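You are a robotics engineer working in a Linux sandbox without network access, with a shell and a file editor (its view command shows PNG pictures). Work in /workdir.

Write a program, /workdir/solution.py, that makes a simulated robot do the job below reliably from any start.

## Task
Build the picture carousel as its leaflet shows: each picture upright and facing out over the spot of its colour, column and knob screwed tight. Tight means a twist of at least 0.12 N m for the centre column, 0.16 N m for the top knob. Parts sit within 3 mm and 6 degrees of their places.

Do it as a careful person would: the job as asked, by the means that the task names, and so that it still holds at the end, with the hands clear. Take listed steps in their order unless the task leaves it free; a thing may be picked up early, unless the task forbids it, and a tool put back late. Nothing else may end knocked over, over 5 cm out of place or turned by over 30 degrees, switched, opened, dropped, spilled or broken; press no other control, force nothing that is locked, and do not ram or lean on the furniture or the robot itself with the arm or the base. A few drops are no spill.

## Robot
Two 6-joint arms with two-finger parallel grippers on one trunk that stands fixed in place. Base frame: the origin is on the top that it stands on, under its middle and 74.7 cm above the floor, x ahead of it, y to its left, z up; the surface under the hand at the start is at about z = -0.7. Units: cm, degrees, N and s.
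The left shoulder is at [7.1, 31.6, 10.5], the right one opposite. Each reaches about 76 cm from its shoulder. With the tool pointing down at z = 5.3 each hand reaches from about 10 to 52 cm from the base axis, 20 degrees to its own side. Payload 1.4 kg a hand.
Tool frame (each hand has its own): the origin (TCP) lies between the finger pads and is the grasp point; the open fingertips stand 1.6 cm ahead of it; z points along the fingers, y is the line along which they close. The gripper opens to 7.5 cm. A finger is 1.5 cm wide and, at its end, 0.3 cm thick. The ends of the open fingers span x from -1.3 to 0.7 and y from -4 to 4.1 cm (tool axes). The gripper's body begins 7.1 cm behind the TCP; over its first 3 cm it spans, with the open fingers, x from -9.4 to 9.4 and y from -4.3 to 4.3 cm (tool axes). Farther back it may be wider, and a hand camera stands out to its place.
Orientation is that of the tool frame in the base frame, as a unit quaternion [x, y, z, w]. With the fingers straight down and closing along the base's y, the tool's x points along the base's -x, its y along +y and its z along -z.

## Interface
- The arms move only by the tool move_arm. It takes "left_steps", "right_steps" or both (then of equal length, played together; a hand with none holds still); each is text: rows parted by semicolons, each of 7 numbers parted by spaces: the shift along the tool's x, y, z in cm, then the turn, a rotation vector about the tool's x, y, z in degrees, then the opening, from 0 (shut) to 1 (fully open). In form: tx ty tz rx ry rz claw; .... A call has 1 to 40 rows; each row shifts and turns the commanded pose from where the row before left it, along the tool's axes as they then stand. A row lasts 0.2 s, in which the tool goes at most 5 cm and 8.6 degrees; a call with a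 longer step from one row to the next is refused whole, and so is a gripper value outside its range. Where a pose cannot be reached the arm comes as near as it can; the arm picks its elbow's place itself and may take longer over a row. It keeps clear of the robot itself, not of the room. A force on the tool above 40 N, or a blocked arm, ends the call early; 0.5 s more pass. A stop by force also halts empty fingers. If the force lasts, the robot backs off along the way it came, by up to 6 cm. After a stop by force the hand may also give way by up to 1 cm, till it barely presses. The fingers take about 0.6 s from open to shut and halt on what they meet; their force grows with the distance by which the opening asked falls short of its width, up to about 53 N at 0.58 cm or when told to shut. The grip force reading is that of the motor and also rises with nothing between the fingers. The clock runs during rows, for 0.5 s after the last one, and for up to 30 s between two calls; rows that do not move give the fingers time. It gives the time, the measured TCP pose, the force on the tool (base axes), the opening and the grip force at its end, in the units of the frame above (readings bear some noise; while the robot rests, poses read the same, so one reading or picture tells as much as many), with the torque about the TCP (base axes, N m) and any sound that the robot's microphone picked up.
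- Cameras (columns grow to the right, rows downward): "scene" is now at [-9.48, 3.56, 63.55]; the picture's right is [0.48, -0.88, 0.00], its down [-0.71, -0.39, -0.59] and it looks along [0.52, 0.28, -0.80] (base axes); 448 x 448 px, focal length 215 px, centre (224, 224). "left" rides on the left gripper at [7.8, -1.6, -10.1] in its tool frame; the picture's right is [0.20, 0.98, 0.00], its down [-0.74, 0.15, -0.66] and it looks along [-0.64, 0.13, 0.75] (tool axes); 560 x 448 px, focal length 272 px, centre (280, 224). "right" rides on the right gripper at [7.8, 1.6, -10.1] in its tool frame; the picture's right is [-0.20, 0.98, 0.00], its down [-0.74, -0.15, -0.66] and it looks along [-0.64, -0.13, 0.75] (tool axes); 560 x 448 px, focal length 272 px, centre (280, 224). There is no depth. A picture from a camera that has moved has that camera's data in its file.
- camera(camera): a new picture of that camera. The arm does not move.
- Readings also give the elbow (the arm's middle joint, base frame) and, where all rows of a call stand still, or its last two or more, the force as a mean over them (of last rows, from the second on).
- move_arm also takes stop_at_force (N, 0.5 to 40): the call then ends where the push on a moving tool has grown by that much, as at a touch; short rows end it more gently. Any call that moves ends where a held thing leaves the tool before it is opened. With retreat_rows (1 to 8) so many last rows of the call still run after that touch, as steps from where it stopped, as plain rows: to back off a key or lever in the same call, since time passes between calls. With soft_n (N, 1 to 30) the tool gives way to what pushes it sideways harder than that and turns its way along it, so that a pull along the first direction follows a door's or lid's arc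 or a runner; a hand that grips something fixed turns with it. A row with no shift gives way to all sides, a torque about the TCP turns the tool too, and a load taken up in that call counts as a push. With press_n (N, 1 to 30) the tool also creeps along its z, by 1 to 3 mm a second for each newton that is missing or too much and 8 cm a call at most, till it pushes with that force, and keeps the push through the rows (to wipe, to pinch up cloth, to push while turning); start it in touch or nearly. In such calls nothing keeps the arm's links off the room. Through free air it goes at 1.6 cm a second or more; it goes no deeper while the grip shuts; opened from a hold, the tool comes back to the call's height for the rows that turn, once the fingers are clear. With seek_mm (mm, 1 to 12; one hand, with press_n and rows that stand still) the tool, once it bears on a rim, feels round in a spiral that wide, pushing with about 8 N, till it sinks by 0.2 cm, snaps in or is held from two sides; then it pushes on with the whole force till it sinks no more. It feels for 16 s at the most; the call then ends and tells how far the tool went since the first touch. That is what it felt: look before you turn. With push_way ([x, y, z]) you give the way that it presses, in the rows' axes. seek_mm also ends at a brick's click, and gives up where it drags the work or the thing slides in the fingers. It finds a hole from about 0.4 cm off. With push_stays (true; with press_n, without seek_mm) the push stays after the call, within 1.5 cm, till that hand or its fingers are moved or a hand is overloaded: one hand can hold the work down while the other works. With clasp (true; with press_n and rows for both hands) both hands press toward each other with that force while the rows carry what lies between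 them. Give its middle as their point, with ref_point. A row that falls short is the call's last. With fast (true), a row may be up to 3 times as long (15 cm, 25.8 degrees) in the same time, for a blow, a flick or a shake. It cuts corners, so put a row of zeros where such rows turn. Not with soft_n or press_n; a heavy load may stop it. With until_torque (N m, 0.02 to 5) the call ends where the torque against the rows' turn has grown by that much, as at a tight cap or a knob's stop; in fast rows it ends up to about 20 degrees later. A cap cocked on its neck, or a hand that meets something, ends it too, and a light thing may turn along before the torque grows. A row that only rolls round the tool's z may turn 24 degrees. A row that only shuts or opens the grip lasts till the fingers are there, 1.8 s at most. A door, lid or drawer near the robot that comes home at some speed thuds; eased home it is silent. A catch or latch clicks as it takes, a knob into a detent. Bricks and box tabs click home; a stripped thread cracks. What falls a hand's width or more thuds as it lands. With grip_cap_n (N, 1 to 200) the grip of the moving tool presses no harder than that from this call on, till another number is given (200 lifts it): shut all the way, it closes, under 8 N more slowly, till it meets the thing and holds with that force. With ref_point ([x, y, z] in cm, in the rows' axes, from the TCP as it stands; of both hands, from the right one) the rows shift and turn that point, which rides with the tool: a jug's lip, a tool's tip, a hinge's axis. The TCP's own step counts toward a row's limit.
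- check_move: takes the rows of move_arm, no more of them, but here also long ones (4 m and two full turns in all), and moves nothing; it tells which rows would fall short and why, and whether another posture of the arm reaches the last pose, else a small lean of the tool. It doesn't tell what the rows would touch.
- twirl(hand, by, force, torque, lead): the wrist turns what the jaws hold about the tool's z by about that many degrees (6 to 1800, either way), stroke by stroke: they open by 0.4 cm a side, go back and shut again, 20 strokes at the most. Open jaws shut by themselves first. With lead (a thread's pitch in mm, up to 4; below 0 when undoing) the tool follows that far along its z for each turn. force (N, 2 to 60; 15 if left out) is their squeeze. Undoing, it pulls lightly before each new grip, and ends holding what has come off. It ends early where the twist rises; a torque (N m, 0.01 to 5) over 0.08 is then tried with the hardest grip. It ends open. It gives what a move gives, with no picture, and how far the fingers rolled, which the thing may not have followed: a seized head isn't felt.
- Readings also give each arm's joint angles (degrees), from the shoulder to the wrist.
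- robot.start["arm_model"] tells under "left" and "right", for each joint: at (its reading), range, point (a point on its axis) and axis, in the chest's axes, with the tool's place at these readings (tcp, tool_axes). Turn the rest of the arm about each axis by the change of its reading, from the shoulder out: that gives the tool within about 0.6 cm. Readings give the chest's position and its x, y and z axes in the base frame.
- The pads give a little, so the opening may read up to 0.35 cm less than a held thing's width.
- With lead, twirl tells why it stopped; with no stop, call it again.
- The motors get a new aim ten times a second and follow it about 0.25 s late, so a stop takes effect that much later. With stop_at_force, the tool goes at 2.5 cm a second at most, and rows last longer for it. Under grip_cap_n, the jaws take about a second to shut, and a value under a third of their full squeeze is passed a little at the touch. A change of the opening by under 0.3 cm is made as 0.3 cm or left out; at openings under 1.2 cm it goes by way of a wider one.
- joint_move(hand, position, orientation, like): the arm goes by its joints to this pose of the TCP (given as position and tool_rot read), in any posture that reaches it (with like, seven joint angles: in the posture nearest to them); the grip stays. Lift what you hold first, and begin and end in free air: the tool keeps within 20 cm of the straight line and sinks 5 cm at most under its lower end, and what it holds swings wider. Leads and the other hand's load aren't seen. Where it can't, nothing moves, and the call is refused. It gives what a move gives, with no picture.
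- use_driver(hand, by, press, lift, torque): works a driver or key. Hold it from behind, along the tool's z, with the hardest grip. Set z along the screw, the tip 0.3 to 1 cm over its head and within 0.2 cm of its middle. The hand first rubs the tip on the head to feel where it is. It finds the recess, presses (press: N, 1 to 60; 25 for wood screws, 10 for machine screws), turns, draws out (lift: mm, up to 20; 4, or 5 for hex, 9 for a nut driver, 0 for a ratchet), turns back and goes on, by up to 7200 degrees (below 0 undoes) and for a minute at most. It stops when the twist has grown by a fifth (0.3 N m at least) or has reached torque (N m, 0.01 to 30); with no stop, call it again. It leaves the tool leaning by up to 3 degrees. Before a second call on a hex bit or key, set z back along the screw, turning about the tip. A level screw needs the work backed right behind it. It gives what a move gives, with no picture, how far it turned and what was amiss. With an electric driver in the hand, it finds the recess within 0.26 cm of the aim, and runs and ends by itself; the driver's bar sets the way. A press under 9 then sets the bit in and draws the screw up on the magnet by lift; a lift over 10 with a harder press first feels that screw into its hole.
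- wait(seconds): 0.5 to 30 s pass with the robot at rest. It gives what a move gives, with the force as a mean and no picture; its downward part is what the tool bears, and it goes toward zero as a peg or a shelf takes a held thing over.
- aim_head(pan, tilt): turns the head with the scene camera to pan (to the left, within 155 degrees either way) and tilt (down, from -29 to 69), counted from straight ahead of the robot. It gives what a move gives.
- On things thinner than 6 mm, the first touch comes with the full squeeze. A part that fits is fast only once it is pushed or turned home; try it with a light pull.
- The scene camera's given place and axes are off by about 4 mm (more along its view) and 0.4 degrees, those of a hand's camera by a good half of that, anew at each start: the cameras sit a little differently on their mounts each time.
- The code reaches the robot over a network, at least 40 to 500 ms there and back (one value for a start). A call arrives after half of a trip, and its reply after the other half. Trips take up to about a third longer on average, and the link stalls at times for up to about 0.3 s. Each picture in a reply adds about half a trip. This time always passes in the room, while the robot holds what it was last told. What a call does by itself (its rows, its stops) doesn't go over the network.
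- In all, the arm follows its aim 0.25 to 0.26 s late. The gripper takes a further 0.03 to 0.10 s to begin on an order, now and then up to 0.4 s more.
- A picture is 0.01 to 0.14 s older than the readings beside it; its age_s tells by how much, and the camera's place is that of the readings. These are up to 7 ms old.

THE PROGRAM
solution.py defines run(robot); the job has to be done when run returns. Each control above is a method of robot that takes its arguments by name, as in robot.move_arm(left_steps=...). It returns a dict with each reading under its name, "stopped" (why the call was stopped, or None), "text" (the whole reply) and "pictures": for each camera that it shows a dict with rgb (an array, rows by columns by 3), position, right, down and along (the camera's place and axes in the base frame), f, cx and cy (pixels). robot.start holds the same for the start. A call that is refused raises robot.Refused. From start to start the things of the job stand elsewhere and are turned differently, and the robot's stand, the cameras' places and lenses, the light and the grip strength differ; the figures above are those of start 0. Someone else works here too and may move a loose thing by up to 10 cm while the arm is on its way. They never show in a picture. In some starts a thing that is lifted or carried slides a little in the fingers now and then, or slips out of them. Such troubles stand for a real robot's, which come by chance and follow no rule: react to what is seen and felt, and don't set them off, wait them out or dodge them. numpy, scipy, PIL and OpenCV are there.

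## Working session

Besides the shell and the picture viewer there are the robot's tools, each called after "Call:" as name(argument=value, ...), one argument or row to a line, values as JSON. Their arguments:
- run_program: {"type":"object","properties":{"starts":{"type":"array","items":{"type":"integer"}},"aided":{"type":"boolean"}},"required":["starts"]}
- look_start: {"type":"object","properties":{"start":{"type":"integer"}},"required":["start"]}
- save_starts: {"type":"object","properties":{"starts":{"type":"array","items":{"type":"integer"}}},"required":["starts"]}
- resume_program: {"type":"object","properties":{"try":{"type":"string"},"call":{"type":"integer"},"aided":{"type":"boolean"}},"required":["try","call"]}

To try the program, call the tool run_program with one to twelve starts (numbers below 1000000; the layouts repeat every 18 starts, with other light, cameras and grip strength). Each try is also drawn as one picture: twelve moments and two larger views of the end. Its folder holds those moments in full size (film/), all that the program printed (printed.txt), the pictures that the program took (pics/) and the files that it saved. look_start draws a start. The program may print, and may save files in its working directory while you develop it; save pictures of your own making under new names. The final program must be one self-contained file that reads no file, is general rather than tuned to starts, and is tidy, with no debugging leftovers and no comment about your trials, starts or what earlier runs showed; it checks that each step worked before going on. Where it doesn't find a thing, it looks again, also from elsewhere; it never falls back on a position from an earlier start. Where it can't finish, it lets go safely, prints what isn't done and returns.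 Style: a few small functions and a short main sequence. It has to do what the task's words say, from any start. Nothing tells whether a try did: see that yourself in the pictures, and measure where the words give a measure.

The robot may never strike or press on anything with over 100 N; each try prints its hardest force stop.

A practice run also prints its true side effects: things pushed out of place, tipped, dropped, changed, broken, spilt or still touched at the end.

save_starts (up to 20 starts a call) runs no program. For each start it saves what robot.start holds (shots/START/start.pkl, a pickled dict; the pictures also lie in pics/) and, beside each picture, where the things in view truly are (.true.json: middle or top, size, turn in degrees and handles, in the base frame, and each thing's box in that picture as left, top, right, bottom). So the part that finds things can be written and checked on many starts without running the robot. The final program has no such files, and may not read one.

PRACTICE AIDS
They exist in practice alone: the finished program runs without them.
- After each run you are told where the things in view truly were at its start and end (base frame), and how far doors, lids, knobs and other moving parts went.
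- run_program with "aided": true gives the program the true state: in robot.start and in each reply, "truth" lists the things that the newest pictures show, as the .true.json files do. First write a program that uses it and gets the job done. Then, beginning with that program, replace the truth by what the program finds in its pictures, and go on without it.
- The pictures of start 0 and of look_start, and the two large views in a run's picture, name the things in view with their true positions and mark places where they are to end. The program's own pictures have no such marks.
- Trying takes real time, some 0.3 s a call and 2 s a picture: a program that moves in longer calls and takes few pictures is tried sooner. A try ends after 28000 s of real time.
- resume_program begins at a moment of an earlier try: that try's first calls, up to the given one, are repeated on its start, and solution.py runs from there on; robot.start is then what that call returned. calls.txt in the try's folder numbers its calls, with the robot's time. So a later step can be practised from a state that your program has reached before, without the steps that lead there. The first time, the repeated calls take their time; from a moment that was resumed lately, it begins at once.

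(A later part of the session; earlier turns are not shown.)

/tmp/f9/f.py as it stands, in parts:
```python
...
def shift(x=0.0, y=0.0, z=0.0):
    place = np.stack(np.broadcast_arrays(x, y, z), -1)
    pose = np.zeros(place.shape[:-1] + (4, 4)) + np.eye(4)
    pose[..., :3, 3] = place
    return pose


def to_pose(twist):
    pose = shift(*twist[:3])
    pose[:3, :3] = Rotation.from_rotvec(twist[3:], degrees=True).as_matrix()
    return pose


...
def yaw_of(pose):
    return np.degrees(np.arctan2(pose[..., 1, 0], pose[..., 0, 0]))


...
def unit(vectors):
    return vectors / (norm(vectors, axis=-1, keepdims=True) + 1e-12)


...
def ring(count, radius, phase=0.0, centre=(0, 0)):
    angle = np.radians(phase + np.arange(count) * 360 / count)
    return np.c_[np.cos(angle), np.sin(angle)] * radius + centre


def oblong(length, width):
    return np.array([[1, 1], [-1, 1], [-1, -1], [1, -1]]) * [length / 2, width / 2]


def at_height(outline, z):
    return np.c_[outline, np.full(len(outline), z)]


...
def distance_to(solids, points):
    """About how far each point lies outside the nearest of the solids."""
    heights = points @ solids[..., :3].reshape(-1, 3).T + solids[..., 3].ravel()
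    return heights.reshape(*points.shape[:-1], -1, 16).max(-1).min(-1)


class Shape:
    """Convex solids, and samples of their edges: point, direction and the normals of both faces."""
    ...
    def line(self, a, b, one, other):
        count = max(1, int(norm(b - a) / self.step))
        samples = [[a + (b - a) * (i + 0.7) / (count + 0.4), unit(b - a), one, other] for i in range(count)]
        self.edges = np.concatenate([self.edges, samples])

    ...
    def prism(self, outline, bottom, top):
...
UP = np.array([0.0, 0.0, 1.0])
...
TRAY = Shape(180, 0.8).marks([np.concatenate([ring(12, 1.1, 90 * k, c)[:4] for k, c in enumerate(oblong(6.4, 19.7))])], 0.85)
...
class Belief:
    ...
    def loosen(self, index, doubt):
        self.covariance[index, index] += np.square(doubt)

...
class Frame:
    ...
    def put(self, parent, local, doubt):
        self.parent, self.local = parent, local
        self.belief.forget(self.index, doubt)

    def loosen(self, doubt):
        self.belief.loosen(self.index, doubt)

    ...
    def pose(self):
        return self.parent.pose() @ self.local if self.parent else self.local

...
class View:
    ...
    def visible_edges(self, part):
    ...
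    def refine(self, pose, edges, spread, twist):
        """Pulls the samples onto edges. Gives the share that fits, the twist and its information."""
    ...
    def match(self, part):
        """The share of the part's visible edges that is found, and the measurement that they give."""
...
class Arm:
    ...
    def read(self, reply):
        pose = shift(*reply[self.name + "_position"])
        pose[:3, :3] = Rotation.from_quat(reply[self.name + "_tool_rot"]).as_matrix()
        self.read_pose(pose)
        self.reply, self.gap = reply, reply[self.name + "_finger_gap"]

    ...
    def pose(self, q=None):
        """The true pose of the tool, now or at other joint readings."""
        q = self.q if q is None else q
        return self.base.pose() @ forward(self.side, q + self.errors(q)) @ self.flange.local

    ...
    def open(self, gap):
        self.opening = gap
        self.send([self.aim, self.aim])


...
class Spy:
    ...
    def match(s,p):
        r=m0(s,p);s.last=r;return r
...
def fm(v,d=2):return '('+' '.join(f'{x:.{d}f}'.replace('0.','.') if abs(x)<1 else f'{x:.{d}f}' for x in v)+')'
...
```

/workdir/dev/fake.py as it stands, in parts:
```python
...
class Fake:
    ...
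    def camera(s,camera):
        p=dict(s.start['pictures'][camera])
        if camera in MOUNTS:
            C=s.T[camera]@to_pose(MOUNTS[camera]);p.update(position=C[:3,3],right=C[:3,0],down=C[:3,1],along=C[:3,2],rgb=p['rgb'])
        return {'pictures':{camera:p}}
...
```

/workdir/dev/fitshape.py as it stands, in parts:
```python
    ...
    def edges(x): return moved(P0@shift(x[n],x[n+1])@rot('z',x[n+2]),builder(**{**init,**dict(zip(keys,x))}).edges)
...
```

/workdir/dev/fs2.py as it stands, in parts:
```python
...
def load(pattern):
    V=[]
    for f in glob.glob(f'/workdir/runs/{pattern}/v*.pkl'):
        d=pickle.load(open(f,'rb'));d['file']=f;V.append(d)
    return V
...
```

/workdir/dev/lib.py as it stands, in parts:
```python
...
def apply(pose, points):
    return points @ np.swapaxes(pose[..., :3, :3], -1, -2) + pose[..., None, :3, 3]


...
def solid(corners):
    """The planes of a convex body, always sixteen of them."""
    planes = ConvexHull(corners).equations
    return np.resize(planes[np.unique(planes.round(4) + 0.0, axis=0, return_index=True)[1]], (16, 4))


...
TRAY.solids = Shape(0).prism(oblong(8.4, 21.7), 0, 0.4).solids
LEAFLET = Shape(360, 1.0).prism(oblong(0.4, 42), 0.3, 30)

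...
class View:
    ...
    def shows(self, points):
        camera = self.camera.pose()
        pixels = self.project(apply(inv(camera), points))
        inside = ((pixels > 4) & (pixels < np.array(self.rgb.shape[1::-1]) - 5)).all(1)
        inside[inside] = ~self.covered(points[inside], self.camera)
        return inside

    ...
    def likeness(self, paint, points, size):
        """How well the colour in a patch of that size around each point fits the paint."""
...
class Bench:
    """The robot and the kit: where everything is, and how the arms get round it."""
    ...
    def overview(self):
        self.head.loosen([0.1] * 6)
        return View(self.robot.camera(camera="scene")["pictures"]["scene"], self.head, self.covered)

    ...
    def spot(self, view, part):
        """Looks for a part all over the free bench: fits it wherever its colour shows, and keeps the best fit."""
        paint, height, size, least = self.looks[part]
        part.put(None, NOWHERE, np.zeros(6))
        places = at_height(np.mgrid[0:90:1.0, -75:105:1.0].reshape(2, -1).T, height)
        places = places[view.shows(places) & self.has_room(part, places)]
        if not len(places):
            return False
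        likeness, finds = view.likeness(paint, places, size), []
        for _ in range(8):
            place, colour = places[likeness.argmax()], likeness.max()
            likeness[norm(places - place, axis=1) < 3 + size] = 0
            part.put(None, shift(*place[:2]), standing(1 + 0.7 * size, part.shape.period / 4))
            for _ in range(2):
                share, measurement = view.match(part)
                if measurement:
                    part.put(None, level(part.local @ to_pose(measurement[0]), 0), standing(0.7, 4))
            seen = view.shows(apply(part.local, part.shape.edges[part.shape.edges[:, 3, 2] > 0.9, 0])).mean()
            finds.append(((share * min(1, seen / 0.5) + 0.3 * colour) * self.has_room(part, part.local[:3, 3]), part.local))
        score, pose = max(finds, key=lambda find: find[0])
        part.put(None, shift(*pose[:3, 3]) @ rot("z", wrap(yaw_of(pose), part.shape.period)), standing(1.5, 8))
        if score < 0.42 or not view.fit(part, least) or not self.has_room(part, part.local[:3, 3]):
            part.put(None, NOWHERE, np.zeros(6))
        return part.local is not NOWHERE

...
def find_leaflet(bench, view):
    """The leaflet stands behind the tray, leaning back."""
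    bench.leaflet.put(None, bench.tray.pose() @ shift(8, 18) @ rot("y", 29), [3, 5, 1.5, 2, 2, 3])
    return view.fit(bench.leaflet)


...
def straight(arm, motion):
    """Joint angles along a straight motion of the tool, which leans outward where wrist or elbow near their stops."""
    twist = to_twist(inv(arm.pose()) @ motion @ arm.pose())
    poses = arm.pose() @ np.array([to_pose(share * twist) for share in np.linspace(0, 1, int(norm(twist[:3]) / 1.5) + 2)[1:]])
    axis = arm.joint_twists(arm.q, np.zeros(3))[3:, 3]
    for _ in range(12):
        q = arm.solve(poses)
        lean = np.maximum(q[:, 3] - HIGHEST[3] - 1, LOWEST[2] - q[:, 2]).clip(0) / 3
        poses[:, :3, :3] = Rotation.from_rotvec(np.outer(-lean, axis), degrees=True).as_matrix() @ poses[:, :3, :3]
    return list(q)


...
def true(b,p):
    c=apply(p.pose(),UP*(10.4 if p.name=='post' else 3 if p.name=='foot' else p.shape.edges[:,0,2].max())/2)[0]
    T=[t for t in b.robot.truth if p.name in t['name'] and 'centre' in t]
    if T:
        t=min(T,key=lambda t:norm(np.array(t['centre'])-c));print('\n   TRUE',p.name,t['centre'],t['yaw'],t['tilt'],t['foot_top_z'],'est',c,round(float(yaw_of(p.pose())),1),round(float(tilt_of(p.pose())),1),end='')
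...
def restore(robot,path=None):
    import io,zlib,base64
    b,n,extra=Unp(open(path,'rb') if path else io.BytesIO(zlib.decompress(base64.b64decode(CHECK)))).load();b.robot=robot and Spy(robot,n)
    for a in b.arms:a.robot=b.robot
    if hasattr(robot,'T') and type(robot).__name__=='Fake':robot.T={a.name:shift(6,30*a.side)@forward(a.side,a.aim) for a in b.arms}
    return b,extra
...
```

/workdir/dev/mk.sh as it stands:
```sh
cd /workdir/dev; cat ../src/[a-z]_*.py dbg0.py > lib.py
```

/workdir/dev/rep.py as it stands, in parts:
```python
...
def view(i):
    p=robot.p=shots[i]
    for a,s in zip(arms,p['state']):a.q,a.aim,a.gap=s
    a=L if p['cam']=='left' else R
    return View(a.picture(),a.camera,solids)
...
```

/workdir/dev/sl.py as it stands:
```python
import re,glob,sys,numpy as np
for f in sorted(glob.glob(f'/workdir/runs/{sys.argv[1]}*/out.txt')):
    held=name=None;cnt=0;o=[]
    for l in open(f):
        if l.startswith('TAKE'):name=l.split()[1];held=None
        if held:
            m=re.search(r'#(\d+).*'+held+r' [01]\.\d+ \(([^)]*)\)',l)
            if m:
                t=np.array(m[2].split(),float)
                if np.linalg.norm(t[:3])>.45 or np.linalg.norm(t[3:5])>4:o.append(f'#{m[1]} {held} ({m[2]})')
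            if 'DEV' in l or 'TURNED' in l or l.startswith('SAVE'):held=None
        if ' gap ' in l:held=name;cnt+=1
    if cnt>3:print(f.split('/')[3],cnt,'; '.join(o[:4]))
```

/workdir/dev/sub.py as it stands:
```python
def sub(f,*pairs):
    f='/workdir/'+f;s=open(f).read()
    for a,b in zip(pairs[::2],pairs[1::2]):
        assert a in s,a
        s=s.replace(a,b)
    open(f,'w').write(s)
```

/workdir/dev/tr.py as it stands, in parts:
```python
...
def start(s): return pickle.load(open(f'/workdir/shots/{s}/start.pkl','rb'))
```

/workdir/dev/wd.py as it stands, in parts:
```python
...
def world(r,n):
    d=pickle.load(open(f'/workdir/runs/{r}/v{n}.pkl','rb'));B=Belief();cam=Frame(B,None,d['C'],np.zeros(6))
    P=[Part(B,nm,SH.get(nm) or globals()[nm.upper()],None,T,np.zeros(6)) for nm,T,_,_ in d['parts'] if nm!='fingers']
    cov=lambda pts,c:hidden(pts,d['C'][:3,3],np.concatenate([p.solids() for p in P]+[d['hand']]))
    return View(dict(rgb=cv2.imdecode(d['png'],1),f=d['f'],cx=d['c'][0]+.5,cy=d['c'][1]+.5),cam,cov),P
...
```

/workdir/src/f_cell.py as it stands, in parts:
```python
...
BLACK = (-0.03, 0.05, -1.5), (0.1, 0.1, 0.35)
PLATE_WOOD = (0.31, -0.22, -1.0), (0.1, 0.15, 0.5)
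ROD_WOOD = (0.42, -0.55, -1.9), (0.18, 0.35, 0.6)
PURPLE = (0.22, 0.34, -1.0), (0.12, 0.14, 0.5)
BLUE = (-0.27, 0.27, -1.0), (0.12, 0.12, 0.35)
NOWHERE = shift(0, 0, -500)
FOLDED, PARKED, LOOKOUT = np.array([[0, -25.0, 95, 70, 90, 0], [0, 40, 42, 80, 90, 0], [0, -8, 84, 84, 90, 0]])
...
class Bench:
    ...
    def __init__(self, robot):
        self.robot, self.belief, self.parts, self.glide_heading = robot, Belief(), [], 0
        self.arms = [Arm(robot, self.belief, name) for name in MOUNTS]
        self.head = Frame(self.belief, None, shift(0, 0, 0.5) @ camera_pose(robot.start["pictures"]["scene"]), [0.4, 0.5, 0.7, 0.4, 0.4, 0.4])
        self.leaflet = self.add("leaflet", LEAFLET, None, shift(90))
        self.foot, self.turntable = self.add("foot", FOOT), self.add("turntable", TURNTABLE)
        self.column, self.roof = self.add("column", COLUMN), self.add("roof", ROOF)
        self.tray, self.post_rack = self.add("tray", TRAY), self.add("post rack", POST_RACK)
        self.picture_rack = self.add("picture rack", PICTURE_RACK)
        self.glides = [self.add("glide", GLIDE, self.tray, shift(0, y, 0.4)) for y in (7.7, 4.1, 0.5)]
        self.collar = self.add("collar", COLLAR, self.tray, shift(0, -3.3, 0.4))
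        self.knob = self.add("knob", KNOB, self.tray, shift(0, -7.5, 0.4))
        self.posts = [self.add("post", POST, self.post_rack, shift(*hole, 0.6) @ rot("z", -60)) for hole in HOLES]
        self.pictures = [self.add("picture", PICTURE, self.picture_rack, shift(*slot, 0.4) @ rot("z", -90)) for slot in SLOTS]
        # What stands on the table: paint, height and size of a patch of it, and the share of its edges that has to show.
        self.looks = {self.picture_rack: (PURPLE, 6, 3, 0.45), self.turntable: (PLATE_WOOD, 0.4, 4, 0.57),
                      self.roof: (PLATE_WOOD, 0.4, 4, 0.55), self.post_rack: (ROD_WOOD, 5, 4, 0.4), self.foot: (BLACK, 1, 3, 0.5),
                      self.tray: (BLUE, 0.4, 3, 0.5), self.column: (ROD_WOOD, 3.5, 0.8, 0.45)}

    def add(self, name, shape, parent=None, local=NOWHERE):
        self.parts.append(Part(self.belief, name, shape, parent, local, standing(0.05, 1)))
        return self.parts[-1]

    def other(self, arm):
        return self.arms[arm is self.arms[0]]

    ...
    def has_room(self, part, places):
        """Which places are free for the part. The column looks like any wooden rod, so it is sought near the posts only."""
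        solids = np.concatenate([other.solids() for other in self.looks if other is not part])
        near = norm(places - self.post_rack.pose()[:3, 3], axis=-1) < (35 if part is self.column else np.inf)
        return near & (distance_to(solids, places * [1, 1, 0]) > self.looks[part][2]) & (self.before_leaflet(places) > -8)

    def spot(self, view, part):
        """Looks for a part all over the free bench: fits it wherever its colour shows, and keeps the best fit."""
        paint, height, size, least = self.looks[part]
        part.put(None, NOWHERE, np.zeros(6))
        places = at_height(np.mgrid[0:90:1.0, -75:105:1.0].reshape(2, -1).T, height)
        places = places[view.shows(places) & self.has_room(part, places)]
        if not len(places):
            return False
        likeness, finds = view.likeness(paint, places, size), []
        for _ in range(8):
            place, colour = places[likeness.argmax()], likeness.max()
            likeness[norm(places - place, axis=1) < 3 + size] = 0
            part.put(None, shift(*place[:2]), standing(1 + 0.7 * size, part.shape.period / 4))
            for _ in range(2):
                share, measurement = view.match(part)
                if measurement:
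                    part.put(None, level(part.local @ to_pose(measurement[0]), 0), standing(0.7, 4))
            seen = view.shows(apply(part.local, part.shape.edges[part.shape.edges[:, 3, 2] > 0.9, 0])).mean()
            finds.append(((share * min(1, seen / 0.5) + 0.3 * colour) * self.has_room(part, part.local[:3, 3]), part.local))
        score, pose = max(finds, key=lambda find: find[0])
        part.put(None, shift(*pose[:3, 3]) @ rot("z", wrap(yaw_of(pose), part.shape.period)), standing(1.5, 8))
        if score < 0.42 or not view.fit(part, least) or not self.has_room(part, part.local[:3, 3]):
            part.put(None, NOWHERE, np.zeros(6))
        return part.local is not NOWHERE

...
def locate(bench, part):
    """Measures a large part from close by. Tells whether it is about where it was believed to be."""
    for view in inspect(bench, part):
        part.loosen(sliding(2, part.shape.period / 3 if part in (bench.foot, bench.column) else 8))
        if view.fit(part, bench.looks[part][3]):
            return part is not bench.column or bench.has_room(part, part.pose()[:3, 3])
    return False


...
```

```bash
cd /workdir; python3 dev/sl.py 038 | cut -c1-200 | tail -14; python3 dev/sl.py 039 | cut -c1-200 | tail -14; grep -h -o "MOVED [a-z ]* ([^)]*)" runs/038*/out.txt runs/039_start1[6-9]*/out.txt | awk '{gsub(/[()]/,""); n=NF; d=sqrt($(n-2)^2+$(n-1)^2); if (d>2 && $2!="turntable" && $3!="picture") print}' | head -20
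```

```text
038_start145 28 #229 collar (.6 .3 -.3 .2 .4 -.3)
038_start146 27 #97 post (-.1 -.7 -1.1 -3.5 .4 1.5)
038_start147 28 
038_start150 28 #221 collar (.6 .4 -.2 -.2 -.0 .2)
038_start151 27 
038_start152 26 #224 collar (.5 .3 -.3 -.2 -.3 .2)
038_start154 27 #119 post (.0 .0 -.7 -.8 1.1 1.8)
038_start157 28 
038_start158 27 
038_start160 28 #101 post (.0 .1 -.6 1.0 -.1 1.2); #111 post (-.1 -.1 -.7 -.2 .1 .6); #122 post (-.5 -.3 -.2 -1.9 3.5 1.8); #223 roof (-.1 -.1 -.5 -1.7 .6 -.2)
038_start176 27 #42 glide (-.0 .0 -.2 -.2 13.4 .0); #256 collar (.5 -.1 -.4 -.1 .5 .2)
039_start153 8 #69 column (15.3 -6.1 .0 -.1 -.0 -34.9); #77 column (.5 1.2 -.3 .1 .1 -34.7)
039_start162 27 
039_start166 27 #221 roof (-.1 -.1 -.6 1.0 -.5 -.2); #229 collar (.3 -.2 -.4 .1 .7 .2)
039_start173 27 
039_start177 28 
039_start194 30 
039_start27 4 
039_start45 26 
039_start63 8 #66 column (17.0 2.0 .1 .0 -.2 -49.1); #71 column (-3.1 3.4 .1 .0 .1 -5.5); #78 column (.9 .9 -.8 -.5 .3 13.0)
039_start81 7 #66 column (10.7 1.4 -.2 -.2 .2 17.4); #73 column (2.5 1.6 .3 -.0 -.2 -23.1); #87 column (.5 .7 .9 -.2 -.7 -5.4)
039_start99 8 #87 column (9.4 -7.4 .3 -.5 -.1 -11.9); #96 column (3.6 .2 .3 -.2 -.2 15.7); #105 column (-.4 .5 -.3 -.0 .1 -46.1)
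MOVED carousel roof -3.5 -2.3 .0
```

```bash
cd /workdir; for r in runs/038* runs/039_start1[6-9]*; do echo "${r:14} $(awk '/TAKE collar/{f=1} /TAKE knob/{f=0} f' $r/out.txt | awk '/turntable/{exit} 1' | sed -E 's/ m[0-9.]+//g; s/TAKE collar t=[0-9.]+ call=[0-9]+//; s/#[0-9]+//; s/\[.*//; s/MOVED.*gap/gap/; s/collar/c/; s/tray/t/' | tr -d '\n' | tr -s ' ' | cut -c1-250)"; done; python3 - <<'E'
import cv2,numpy as np
L=[('152',220),('152',223)]
ims=[cv2.imread(f'runs/038_start{r}/o{n}.jpg')[200:] for r,n in L]
cv2.imwrite('v/m.png',np.hstack(ims))
E
```

```text
145  right pitch 30 t 0.53 , c 0.82 t 0.56 , c 0.80 t 0.52 , c 0.64 pad 0.65 (.05 .10) gap 1.9 c 0.91 (.6 .3 -.3 .2 .4 -.3)
146  left pitch 10 t 0.76 , c 0.93 t 0.76 , c 0.92 t 0.75 , c 0.90 pad 0.66 (-.02 -.00) gap 2.07 c 0.85 
147  right pitch 15 t 0.62 (-.0 -.0 .3 -.1 -.5 .3), c 0.86 t 0.62 , c 0.86 t 0.57 , c 0.78 pad 0.62 (.08 -.10) gap 1.94 c 0.78 
150  right pitch 30 t 0.53 , c 0.86 t 0.53 , c 0.83 t 0.52 , c 0.69 pad 0.58 (.00 .03) gap 1.95 c 0.83 (.6 .4 -.2 -.2 -.0 .2)
151  right pitch 10 t 0.66 , c 0.91 t 0.68 , c 0.92 t 0.62 , c 0.87 pad 0.33 (-.14 .03) gap 2.0 c 0.88 
152  right pitch 25 t 0.58 (.1 -.1 .2 -.0 -.6 .5), c 0.83 t 0.55 , c 0.83 t 0.56 , c 0.77 t 0.53 , c 0.74 pad 0.67 (.00 .04) gap 1.92 c 0.89 (.5 .3 -.3 -.2 -.3 .2)
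154  right pitch 10 t 0.65 , c 0.93 t 0.71 , c 0.93 t 0.65 , c 0.89 pad 0.48 (.03 -.03) gap 1.98 c 0.85 (.1 .1 -.1 -.5 1.6 -.0)
157  right pitch 20 t 0.55 , c 0.90 t 0.61 , c 0.91 t 0.59 , c 0.87 pad 0.52 (-.06 .10) gap 1.98 c 0.88 
158  right pitch 15 t 0.67 , c 0.90 t 0.67 , c 0.90 t 0.65 , c 0.88 pad 0.45 (.02 -.11) gap 1.94 c 0.82 (.0 .0 -.1 .2 1.5 .1)
160  right pitch 15 t 0.63 (.3 .0 .1 -.1 -.6 .1), c 0.87 t 0.64 , c 0.85 t 0.60 , c 0.82 pad 0.56 (-.12 .05) gap 2.07 c 0.82 
176  right pitch 15 t 0.60 (.2 .0 .2 -.0 -.4 -.6), c 0.74 t 0.62 , c 0.77 t 0.62 , c 0.73 pad 0.56 (-.04 -.07) gap 1.92 c 0.79 (.5 -.1 -.4 -.1 .5 .2)
162  left pitch 15 t 0.73 (.2 -.1 .1 -.4 -.3 -.3), c 0.91 t 0.73 , c 0.92 t 0.69 , c 0.87 pad 0.43 (-.00 .05) gap 2.07 c 0.92 
166  left pitch 10 t 0.64 (.1 -.1 .4 -.1 -.7 -.2), c 0.83 (.2 -.1 -.2 -.0 .0 .0) t 0.63 , c 0.82 t 0.66 , c 0.78 pad 0.46 (.06 .10) gap 1.98 c 0.80 (.3 -.2 -.4 .1 .7 .2)
173  left pitch 10 t 0.70 , c 0.93 t 0.70 , c 0.93 t 0.68 , c 0.90 pad 0.27 (-.12 -.13) gap 1.95 c 0.87 
177  left pitch 15 t 0.72 , c 0.92 t 0.74 , c 0.91 t 0.67 , c 0.89 pad 0.57 (.09 -.01) gap 2.08 c 0.89 
194  right pitch 15 t 0.66 , c 0.87 t 0.65 , c 0.87 t 0.65 , c 0.87 pad 0.52 (.13 -.08) gap 1.94 c 0.79 (.1 .0 -.1 .2 1.6 .1)
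```

View /workdir/v/m.png

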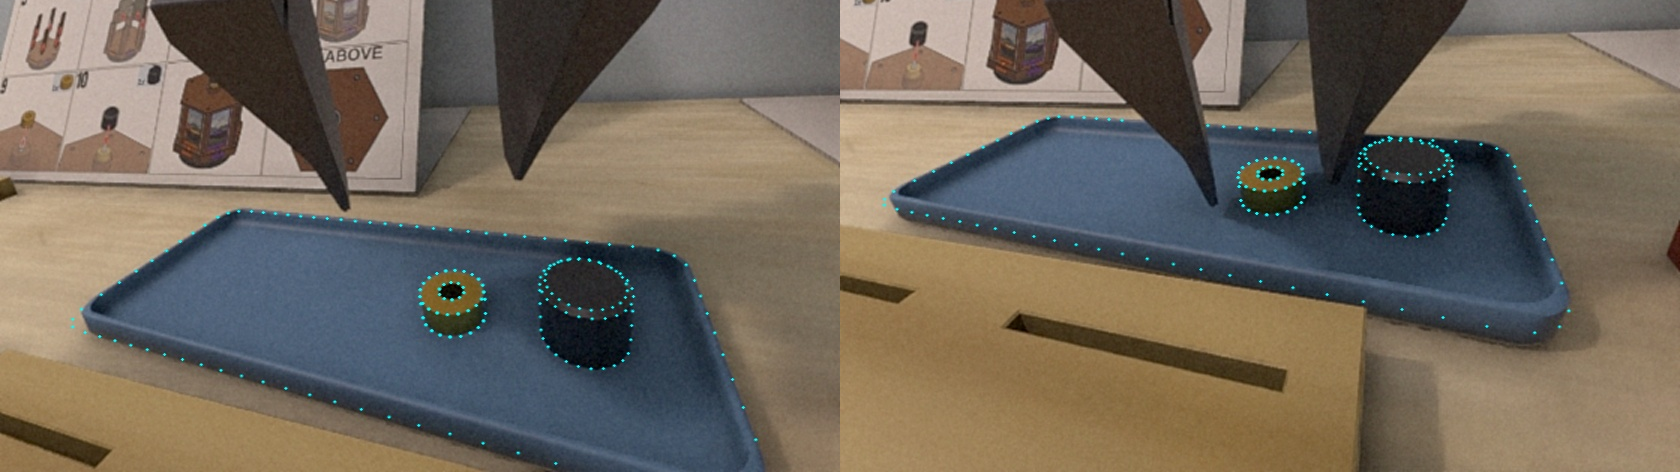

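```bash
cd /workdir; cat dev/hs.py | cut -c1-240; sed -n '/^class Shape/,$p' src/b_shape.py; grep -oh '"name": "[^"]*"' shots/*/pics/*.true.json | sort | uniq -c | sort -rn | awk '{$2="";print}' | tr '\n' ' ' | cut -c1-900
```

```text
from wd import *
import glob,sys
def heldviews(pat,names):
    for f in sorted(glob.glob(f'/workdir/runs/{pat}/out.txt')):
        held=None;first=0
        for l in open(f):
            if l.startswith('TAKE'):name=l.split()[1];held=None
            if 'DEV' in l or 'TURNED' in l or l.startswith('SAVE'):held=None
            if held in names and 'ERR' in l and (m:=re.search(r'#(\d+).*ERR \(([^)]*)\)',l)):
                first+=1
                yield f.split('/')[3],int(m[1]),held,np.array(m[2].split(),float),first
            if ' gap ' in l:held=name;first=0
def setup(r,n,name):
    v,P=world(r,n);C=v.camera.pose();best=None
    for m in MOUNTS.values():
        T=C@inv(to_pose(m))
        for p in P:
            if p.name==name:
                G=T@shift(*pad_of(p));d=norm((inv(p.pose())@G)[:2,3])
                if best is None or d<best[0]:best=d,G,p
    _,G,p=best
    g=Frame(p.belief,None,G,[0.05,0.03,0.06,0.3,0.5,1]);p.put(g,inv(G)@p.pose(),np.zeros(6))
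    return v,p,g,P
if __name__=='__main__':
  for r,n,name,err,k in heldviews(sys.argv[1],sys.argv[2:]):
    if k>1:continue
    try:v,p,g,P=setup(r,n,name)
    except FileNotFoundError:continue
    s0,m0=v.match(p);g.loosen([0.3,0,0.5,0.5,6,1]);s1,m1=v.match(p);T=p.pose();p.belief.update(*m1)
    print(r[-6:],n,name,fm(err),f'{s0:.2f} {s1-s0:+.2f}',fm(m0[0][:3]),fm(to_twist(inv(T)@p.pose())[:3]))
class Shape:
    """Convex solids, and samples of their edges: point, direction and the normals of both faces."""

    def __init__(self, period, step=0.5, least=0.33):
        self.period, self.step, self.least = period, step, least  # least: the share of its edges that a close view has to show
        self.edges, self.solids = np.zeros((0, 4, 3)), np.zeros((0, 16, 4))

    def line(self, a, b, one, other):
        count = max(1, int(norm(b - a) / self.step))
        samples = [[a + (b - a) * (i + 0.7) / (count + 0.4), unit(b - a), one, other] for i in range(count)]
        self.edges = np.concatenate([self.edges, samples])

    def marks(self, outlines, z):
        for outline in outlines:
            corners = at_height(outline, z)
            for a, b in zip(corners, np.roll(corners, -1, 0)):
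                self.line(a, b, UP, UP)
        return self

    def prism(self, outline, bottom, top):
        corners, rise = at_height(outline, bottom), UP * (top - bottom)
        normals = unit(np.cross(np.roll(corners, -1, 0) - corners, UP))
        for a, b, normal, before in zip(corners, np.roll(corners, -1, 0), normals, np.roll(normals, 1, 0)):
            self.line(a, b, normal, -UP)
            self.line(a + rise, b + rise, normal, UP)
            self.line(a, a + rise, normal, before)
        coarse = corners[::-(-len(corners) // 14)]
        self.solids = np.concatenate([self.solids, [solid(np.r_[coarse, coarse + rise])]])
        return self


UP = np.array([0.0, 0.0, 1.0])
624  "grooved post" 174  "nylon glide" 105  "turntable" 105  "small yellow picture" 105  "small red picture" 105  "small orange picture" 105  "small green picture" 105  "carousel foot" 99  "small blue picture" 69  "small purple picture" 48  "carousel roof" 18  "brass collar" 15  "centre column" 3  "top knob" 
```

```bash
cd /workdir/dev; cat wd.py | cut -c1-260; cat > tray.py <<'E'
from hs import *
def views():
    L=[]
    for f in sorted(glob.glob('/workdir/runs/038*/out.txt')+glob.glob('/workdir/runs/039_start1[6-9]*/out.txt')):
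        s=open(f).read()
        for seg in s.split('\nTAKE ')[1:]:
            if seg[:4] in('glid','coll'):
                n=re.findall(r'#(\d+) tray',seg)
                L.append((f.split('/')[3],int(n[0]),int(n[-1]),seg[:4]))
    return L
def outline(ax,ay,r):return np.concatenate([ring(12,r,90*k,c)[:4] for k,c in enumerate(oblong(ax-2*r,ay-2*r))])
if __name__=='__main__':
    L=views()
    sheet=[]
    for r,a,b,k in [L[3],L[7],L[44]]:
        v,P=world(r,a);sheet.append(cv2.resize((255*(v.rgb/255)**.6).astype(np.uint8)[::-1,::-1,::-1][150:],None,fx=1.4,fy=1.4,interpolation=cv2.INTER_CUBIC))
    cv2.imwrite('../v/m.png',np.hstack(sheet[:2]))
E
python3 tray.py
```

```text
from lib import *
import re
SH={'post rack':POST_RACK,'picture rack':PICTURE_RACK,'fingers':OPEN_FINGERS}
def world(r,n):
    d=pickle.load(open(f'/workdir/runs/{r}/v{n}.pkl','rb'));B=Belief();cam=Frame(B,None,d['C'],np.zeros(6))
    P=[Part(B,nm,SH.get(nm) or globals()[nm.upper()],None,T,np.zeros(6)) for nm,T,_,_ in d['parts'] if nm!='fingers']
    cov=lambda pts,c:hidden(pts,d['C'][:3,3],np.concatenate([p.solids() for p in P]+[d['hand']]))
    return View(dict(rgb=cv2.imdecode(d['png'],1),f=d['f'],cx=d['c'][0]+.5,cy=d['c'][1]+.5),cam,cov),P
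def hovers(r,name='picture'):
    L=open(f'/workdir/runs/{r}/out.txt').read().split('\n')
    return [(int(re.search(r'#(\d+)',a)[1]),b) for a,b in zip(L,L[1:]) if 'hover' in b and name in a and '#' in a]
def crop(v,parts,centre,h,sc,draw=True):
    c=v.pixels(centre[None])[0];M=np.c_[-sc*np.eye(2),sc*(c+h)];im=cv2.warpAffine((255*(v.rgb[...,::-1]/255)**.65).astype(np.uint8),M,(int(2*h*sc),)*2,flags=cv2.INTER_CUBIC)
    for p in parts if draw else []:
        for x in v.pixels(apply(p.pose(),v.visible_edges(p)[:,0]))@M[:,:2]+M[:,2]:cv2.circle(im,tuple((x*16).round().astype(int).tolist()),16,(255,255,0),-1,cv2.LINE_AA,4)
    return im
def sheet(ims,cols):
    while len(ims)%cols: ims.append(ims[0]*0)
    cv2.imwrite('/workdir/v/m.png',np.vstack([np.hstack(ims[i:i+cols]) for i in range(0,len(ims),cols)]))
```

View /workdir/v/m.png

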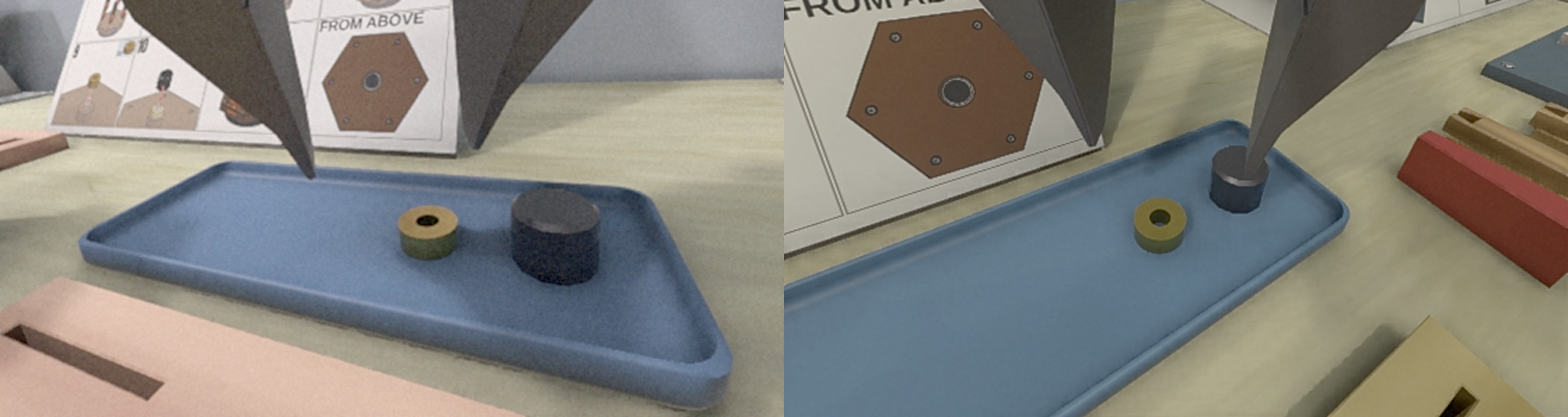

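```bash
cd /workdir/dev; cat > tray2.py <<'E'
from tray import *
from scipy.optimize import minimize
def make(ax,ay,r,z0,z1):
    S=Shape(180,0.8);c=at_height(outline(ax,ay,r),0)
    for a,b in zip(c,np.roll(c,-1,0)):
        n=unit(np.cross(b-a,UP));S.line(a+z0*UP,b+z0*UP,n,n);S.line(a+z1*UP,b+z1*UP,-n,-n)
    S.solids=Shape(0).prism(oblong(7.4, 20.7), 0, 0.4).solids
    return S
W=[]
for i,(r,a,b,k) in enumerate(views()):
    if k=='coll' or i%8==0:
      for n in ((a,b) if k=='coll' and i%8==3 else (a,)):
        v,P=world(r,n);t=[p for p in P if p.name=='tray'][0]
        for p in P:
            if p.name in('glide','collar','knob') and abs((inv(t.pose())@p.pose())[0,3])<2 and abs((inv(t.pose())@p.pose())[1,3])<9:
                y=(inv(t.pose())@p.pose())[1,3];y=min((7.7,4.1,.5,-3.3,-7.5),key=lambda z:abs(z-y));p.put(t,shift(0,y,.4),np.zeros(6))
        t.loosen([.3,.3,.3,.4,.4,1]);W.append((v,t))
print(len(W))
def score(x,upd=False):
    S=make(*x) if x is not None else TRAY;o=[]
    for v,t in W:
        t.shape=S
        if upd:
            s,m=v.match(t);t.local=t.local@to_pose(m[0])
        else: s=v.refine(inv(v.camera.pose())@t.pose(),v.visible_edges(t),np.diag([.3,.3,.3,.4,.4,1])**2,np.zeros(6))[0]
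        o.append(s)
    return np.mean(o)
print('old',score(None));x=np.array([8.4,21.7,1.0,.15,1.0])
for it,st in enumerate((.2,.1,.1,.05)):
    best=score(x,True)
    for j in range(5):
        for sg in (1,-1):
            while (s:=score(y:=x+sg*st*np.eye(5)[j]))>best:best,x=s,y
    print(x,best,flush=True)
E
time python3 tray2.py
```

```text
23
old 0.6548266158437355
[ 8.2  21.9   0.8   0.15  1.  ] 0.7164434286514879
[ 8.2  21.8   0.8   0.25  1.1 ] 0.7281123743509587
[ 8.3  21.8   0.9   0.25  1.1 ] 0.7453584047183931
[ 8.3  21.8   0.85  0.25  1.1 ] 0.7475258468206509
real	0m10.247s
user	0m9.735s
sys	0m0.561s
```

```bash
cd /workdir/dev; python3 - <<'E'
s=open('tray2.py').read()
exec(s[:s.index("print('old'")])
for x0 in ([8.3,21.8,.85,.25,1.1],[8.0,21.5,.7,.05,1.2]):
    x=np.array(x0)
    for it in range(3):
        score(x,True)
        r=minimize(lambda x:-score(x),x,method='Nelder-Mead',options=dict(initial_simplex=np.r_[[x],x+.08*np.eye(5)],maxfev=90));x=r.x;print(x,-r.fun)
for v,t in W:print(round(v.match(t)[0],2),end=' ')
E
```

```text
23
[ 8.34 21.77  0.86  0.28  1.11] 0.7494211069210882
[ 8.37 21.78  0.89  0.31  1.09] 0.7502651585784952
[ 8.37 21.77  0.95  0.32  1.1 ] 0.7510324739029267
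[ 8.08 21.64  0.61  0.05  1.17] 0.7365145089842642
[ 8.11 21.66  0.6   0.06  1.18] 0.7374711042553802
[ 8.16 21.66  0.68  0.11  1.16] 0.739250368471467
0.79 0.66 0.58 0.83 0.77 0.71 0.68 0.66 0.79 0.74 0.73 0.71 0.72 0.8 0.7 0.78 0.73 0.68 0.82 0.73 0.83 0.81 0.76 
```

```bash
cd /workdir/dev; python3 - <<'E'
from sub import sub
s=open('../src/c_parts.py').read()
a=s.index('TRAY = '); b=s.index('LEAFLET =')
sub('src/c_parts.py',s[a:b],'''TRAY = Shape(180, 0.8).dish(np.concatenate([ring(12, 0.85, 90 * k, c)[:4] for k, c in enumerate(oblong(6.6, 20.05))]), 0.25, 1.1)
''')
sub('src/b_shape.py','''    def prism(''','''    def dish(self, outline, bottom, top):
        """A dish in one colour shows the foot of its near wall and the top of its far wall."""
        corners = at_height(outline, 0)
        for a, b in zip(corners, np.roll(corners, -1, 0)):
            for z, normal in (bottom, np.cross(b - a, UP)), (top, np.cross(a - b, UP)):
                self.line(a + z * UP, b + z * UP, unit(normal), unit(normal))
        floor = at_height(oblong(*np.ptp(outline, axis=0) - 0.5), 0)
        self.solids = np.array([solid(np.r_[floor, floor + 0.4 * UP])])
        return self

    def prism(''')
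E
sh mk.sh; python3 - <<'E'
from lib import *
import glob,json,os
class R:
    def __init__(s,n):s.start=pickle.load(open(f'../shots/{n}/start.pkl','rb'))
    def camera(s,camera):return s.start
o=[]
for n in sorted(map(int,os.listdir('../shots'))):
    b=Bench(R(n));v=b.overview();a=b.spot(v,b.picture_rack);t=b.spot(v,b.tray)
    T=[x['centre'] for f in glob.glob(f'../shots/{n}/pics/*.true.json') for x in json.load(open(f))['things'] if x['name'] in('nylon glide','brass collar')]
    e=min([norm(p.pose()[:2,3]-T[0][:2]) for p in b.glides+[b.collar]]) if T and t else -1
    o.append(f"{n}:{v.match(b.tray)[0]:.2f}/{e:.1f}")
print(*o)
E
```

```text
0:0.74/0.9 1:0.72/0.4 2:0.80/0.3 3:0.74/0.3 4:0.72/0.5 5:0.80/0.8 6:0.77/0.2 7:0.81/0.7 8:0.73/1.2 9:0.77/0.5 10:0.77/0.3 11:0.16/-1.0 13:0.75/1.2 14:0.69/0.5 16:0.77/0.8 17:0.73/0.2 18:0.74/-1.0 19:0.74/0.6 20:0.78/0.7 21:0.74/0.6 22:0.76/-1.0 23:0.78/0.5 24:0.78/0.4 25:0.80/0.3 26:0.73/0.6 27:0.78/0.9 28:0.78/0.5 29:0.79/-1.0 31:0.72/0.9 32:0.66/0.4 33:0.81/0.3 34:0.74/0.7 35:0.70/0.5 48:0.76/-1.0 51:0.77/1.0/workdir/dev/lib.py:758: RuntimeWarning: Mean of empty slice.
  seen = view.shows(apply(part.local, part.shape.edges[part.shape.edges[:, 3, 2] > 0.9, 0])).mean()
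numpy/_core/_methods.py:144: RuntimeWarning: invalid value encountered in scalar divide
  ret = ret.dtype.type(ret / rcount)
```

```bash
cd /workdir/dev; python3 - <<'E'
from sub import sub
sub('src/f_cell.py','''            seen = view.shows(apply(part.local, part.shape.edges[part.shape.edges[:, 3, 2] > 0.9, 0])).mean()
''','''            seen = view.shows(apply(part.local, edges[edges[:, 3, 2] > edges[:, 3, 2].max() - 0.1, 0])).mean()
''','likeness, finds = view.likeness(paint, places, size), []','likeness, edges, finds = view.likeness(paint, places, size), part.shape.edges, []')
E
sh mk.sh; cat > sv.py <<'E'
from lib import *
import glob,json,os
class R:
    def __init__(s,n):s.start=pickle.load(open(f'../shots/{n}/start.pkl','rb'))
    def camera(s,camera):return s.start
o=[]
for n in sorted(map(int,os.listdir('../shots'))):
    b=Bench(R(n));v=b.overview();a=b.spot(v,b.picture_rack);t=b.spot(v,b.tray)
    T=[x['centre'] for f in glob.glob(f'../shots/{n}/pics/*.true.json') for x in json.load(open(f))['things'] if x['name'] in('nylon glide','brass collar')]
    e=min([norm(p.pose()[:2,3]-T[0][:2]) for p in b.glides+[b.collar]]) if T and t else -1
    o.append(f"{n}:{int(a)}{v.match(b.tray)[0]:.2f}/{e:.1f}/{int(t and find_leaflet(b,v))}")
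print(*o)
E
python3 sv.py; head -3 ../runs/039_start173/out.txt | cut -c1-200
```

```text
0:10.74/0.9/1 1:10.72/0.4/1 2:10.80/0.3/1 3:10.74/0.3/1 4:10.72/0.5/1 5:10.80/0.8/1 6:10.77/0.2/1 7:10.81/0.7/1 8:10.73/1.2/1 9:10.77/0.5/1 10:10.77/0.3/1 11:10.16/-1.0/0 13:10.75/1.2/1 14:10.69/0.5/1 16:10.77/0.8/1 17:10.73/0.2/1 18:10.74/-1.0/1 19:10.74/0.6/1 20:10.78/0.7/1 21:10.74/0.6/1 22:10.76/-1.0/1 23:10.78/0.5/1 24:10.78/0.4/1 25:10.80/0.3/1 26:10.73/0.6/1 27:10.78/0.9/1 28:10.78/0.5/1 29:10.79/-1.0/1 31:10.72/0.9/1 32:10.66/0.4/1 33:10.81/0.3/1 34:10.74/0.7/1 35:10.70/0.5/1 48:10.76/-1.0/1 51:10.77/1.0/1

  #0 picture rack 0.58 (.0 -.0 .7 -.2 -.2 .0), tray 0.74 , leaflet 0.90 (.6 1.7 1.0 .8 1.3 -2.0)
  #1 picture rack 0.60 , turntable 0.61 (-.0 -.0 -.7 -.1 .1 -.1), roof 0.63 (.0 .0 -.4 .1 -.0 .0), post rack 0.69 (.0 .0 -.9 .0 .1 .0), foot 0.59 (.1 .1 -.9 -.0 .0 -.3), tray 0.74 (.0 .0 .3 .0 -.1 .0)
```

```bash
cd /workdir/dev; python3 - <<'E'
s=open('sv.py').read();exec(s[:s.index('o=[]')])
for n in (11,29):
    b=Bench(R(n));v=b.overview();b.spot(v,b.picture_rack)
    m0=v.match
    def m(p):
        r=m0(p);print(fm(p.pose()[:2,3],0),round(yaw_of(p.pose())),round(r[0],2),end='; ');return r
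    v.match=m
    print(b.spot(v,b.tray),b.tray.pose()[:2,3])
    if n==11: cv2.imwrite('../v/m.png',cv2.resize(v.rgb[120:300,150:330,::-1],None,fx=4,fy=4,interpolation=cv2.INTER_CUBIC))
E
```

```text
(43 -43) 0 0.34; (44 -34) -3 0.26; (37 -41) 0 0.38; (26 -33) 2 0.26; (44 -23) 0 0.16; (44 -23) 9 0.17; (31 -41) 0 0.35; (26 -38) 3 0.31; (34 -30) 0 0.28; (27 -29) 2 0.28; (45 -36) 0 0.21; (48 -34) 2 0.22; (42 -30) 0 0.27; (47 -24) -11 0.27; (28 -30) 0 0.28; (27 -29) 2 0.28; (26 -34) 3 0.3; False [0. 0.]
(45 21) 0 0.73; (44 19) 4 0.8; (45 10) 0 0.74; (44 19) 4 0.8; (46 27) 0 0.74; (44 19) 4 0.8; (49 16) 0 0.74; (44 19) 4 0.8; (45 -23) 0 0.37; (61 -15) 47 0.28; (51 22) 0 0.74; (44 19) 4 0.79; (36 -29) 0 0.32; (36 -28) 2 0.31; (28 -29) 0 0.3; (25 -28) -2 0.3; (44 19) 4 0.81; True [43.87 18.81]
```

View /workdir/v/m.png

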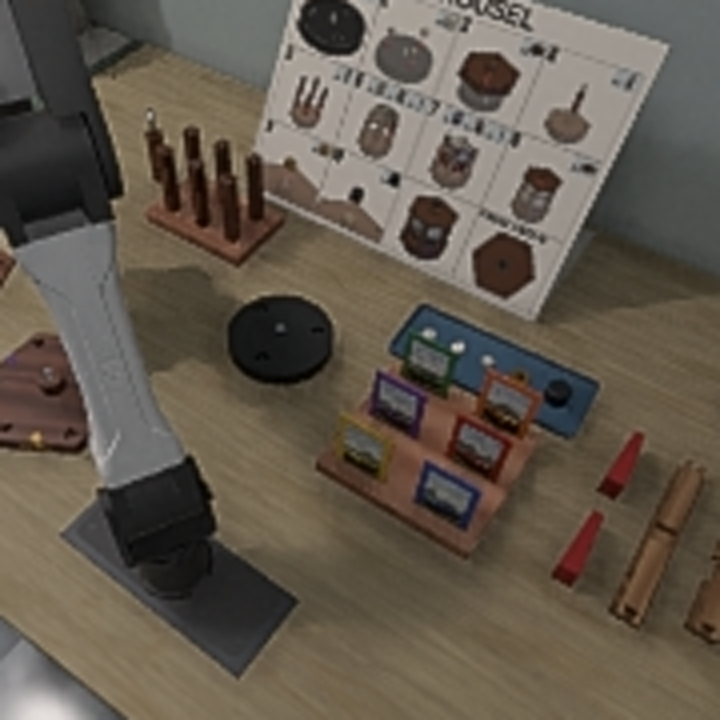

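```bash
cd /workdir/dev; python3 - <<'E'
from sub import sub
s=open('../src/f_cell.py').read()
a=s.index('        # What stands on the table'); b=s.index('    def add(')
sub('src/f_cell.py',s[a:b],'''        self.looks = {self.picture_rack: Look(PURPLE, 6, 3, 0.45), self.turntable: Look(PLATE_WOOD, 0.4, 4, 0.57),
                      self.roof: Look(PLATE_WOOD, 0.4, 4, 0.55), self.post_rack: Look(ROD_WOOD, 5, 4, 0.4),
                      self.foot: Look(BLACK, 1, 3, 0.5), self.tray: Look(BLUE, 0.4, 3, 0.5, self.picture_rack),
                      self.column: Look(ROD_WOOD, 3.5, 0.8, 0.45, self.post_rack)}

''','NOWHERE = shift','''# How a thing on the table is found: its paint, the height and size of a patch of that, the share of its edges that
# has to show and, if other kits hold things much like it, the thing near which it is sought.
Look = namedtuple("Look", "paint height size least neighbour", defaults=[None])
NOWHERE = shift''','''        """Which places are free for the part. The column looks like any wooden rod, so it is sought near the posts only."""
        solids = np.concatenate([other.solids() for other in self.looks if other is not part])
        near = norm(places - self.post_rack.pose()[:3, 3], axis=-1) < (35 if part is self.column else np.inf)
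        return near & (distance_to(solids, places * [1, 1, 0]) > self.looks[part][2])''','''        """Which places are not taken by the leaflet or by the things found so far, and not far from the part's neighbour."""
        look, solids = self.looks[part], np.concatenate([other.solids() for other in self.looks if other is not part])
        near = norm(places - look.neighbour.pose()[:3, 3], axis=-1) < 38 if look.neighbour else True
        return near & (distance_to(solids, places * [1, 1, 0]) > look.size)''','paint, height, size, least = self.looks[part]','paint, height, size, least, _ = self.looks[part]','bench.looks[part][3]','bench.looks[part].least','for _ in range(8):\n            place, colour','for _ in range(12):\n            place, colour')
E
sh mk.sh; ls ../runs/039_start173/pics | head -5; cat ../runs/039_start173/pics/002_scene.json | head -c 600; ls -d ../runs/03*/pics | wc -l
```

```text
000_left.json
000_left.png
000_right.json
000_right.png
000_scene.json
74cat: ../runs/039_start173/pics/002_scene.json: No such file or directory
```

```bash
cd /workdir/dev; ls ../runs/039_start173/pics | grep scene; cat ../runs/039_start173/pics/000_scene.json | tr -d ' \n' | head -c 600
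```

```text
000_scene.json
000_scene.png
001_scene.json
001_scene.png
011_scene.json
011_scene.png
016_scene.json
016_scene.png
{"position":[-10.34,4.67,63.43],"right":[0.637,-0.7708,0.0],"down":[-0.6275,-0.5186,-0.5808],"along":[0.4477,0.37,-0.8141],"f":197.2,"cx":224.0,"cy":224.0,"age_s":0.016}
```

```bash
cd /workdir/dev; cat > sv2.py <<'E'
from lib import *
import glob,json,os,re,sys
def pic(f):
    d=json.load(open(f));d['rgb']=cv2.imread(f[:-4]+'png')[...,::-1].copy();return d
class R:
    def __init__(s,p):s.start=pickle.load(open(f'../shots/0/start.pkl','rb'));s.start['pictures']['scene']=p
    def camera(s,camera):return s.start
def one(d):
    try:ref,_=restore(None,d+'/cal.pkl')
    except Exception:return ''
    b=Bench(R(pic(sorted(glob.glob(d+'/pics/*scene.json'))[2])))
    for a,r in zip(b.arms,ref.arms):a.q=a.aim=r.q
    v=b.overview();o=[];m0=v.match
    for p,t in zip(b.looks,ref.looks):
        L=[]
        def m(p):
            r=m0(p);L.append((norm((p.pose()-t.pose())[:2,3]),r[0]));return r
        v.match=m;ok=b.spot(v,p);S=L[1:24:2]
        good=[i for i,x in enumerate(S) if x[0]<3];e=norm((p.pose()-t.pose())[:2,3])
        g=max([x[1] for x in S if x[0]<3]+[0]);bad=max([x[1] for x in S if x[0]>=3]+[0])
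        if not ok or e>3 or good[0]>3 or g<b.looks[p].least+.06 or g<bad+.05:o.append(f"{p.name}{'' if ok else ' NO'} e{e:.0f} r{good[:1]} {g:.2f}/{bad:.2f}")
    return (d[-12:]+f'({int(d.split("start")[1])%18}) '+'; '.join(o)+'\n') if o else ''
if __name__=='__main__':
    from multiprocessing import Pool
    print(*Pool(2).map(one,sorted(glob.glob('../runs/03[3-9]*'))),sep='')
E
time OMP_NUM_THREADS=1 python3 sv2.py
```

```text
multiprocessing.pool.RemoteTraceback: 
"""
Traceback (most recent call last):
  File "/workdir/dev/sv2.py", line 21, in one
    if not ok or e>3 or good[0]>3 or g<b.looks[p].least+.06 or g<bad+.05:o.append(f"{p.name}{'' if ok else ' NO'} e{e:.0f} r{good[:1]} {g:.2f}/{bad:.2f}")
                        ~~~~^^^
IndexError: list index out of range
"""

The above exception was the direct cause of the following exception:

Traceback (most recent call last):
  File "/workdir/dev/sv2.py", line 25, in <module>
    print(*Pool(2).map(one,sorted(glob.glob('../runs/03[3-9]*'))),sep='')
           ~~~~~~~~~~~^^^^^^^^^^^^^^^^^^^^^^^^^^^^^^^^^^^^^^^^^^^
IndexError: list index out of range

real	2m18.325s
user	4m8.518s
sys	0m12.578s
```

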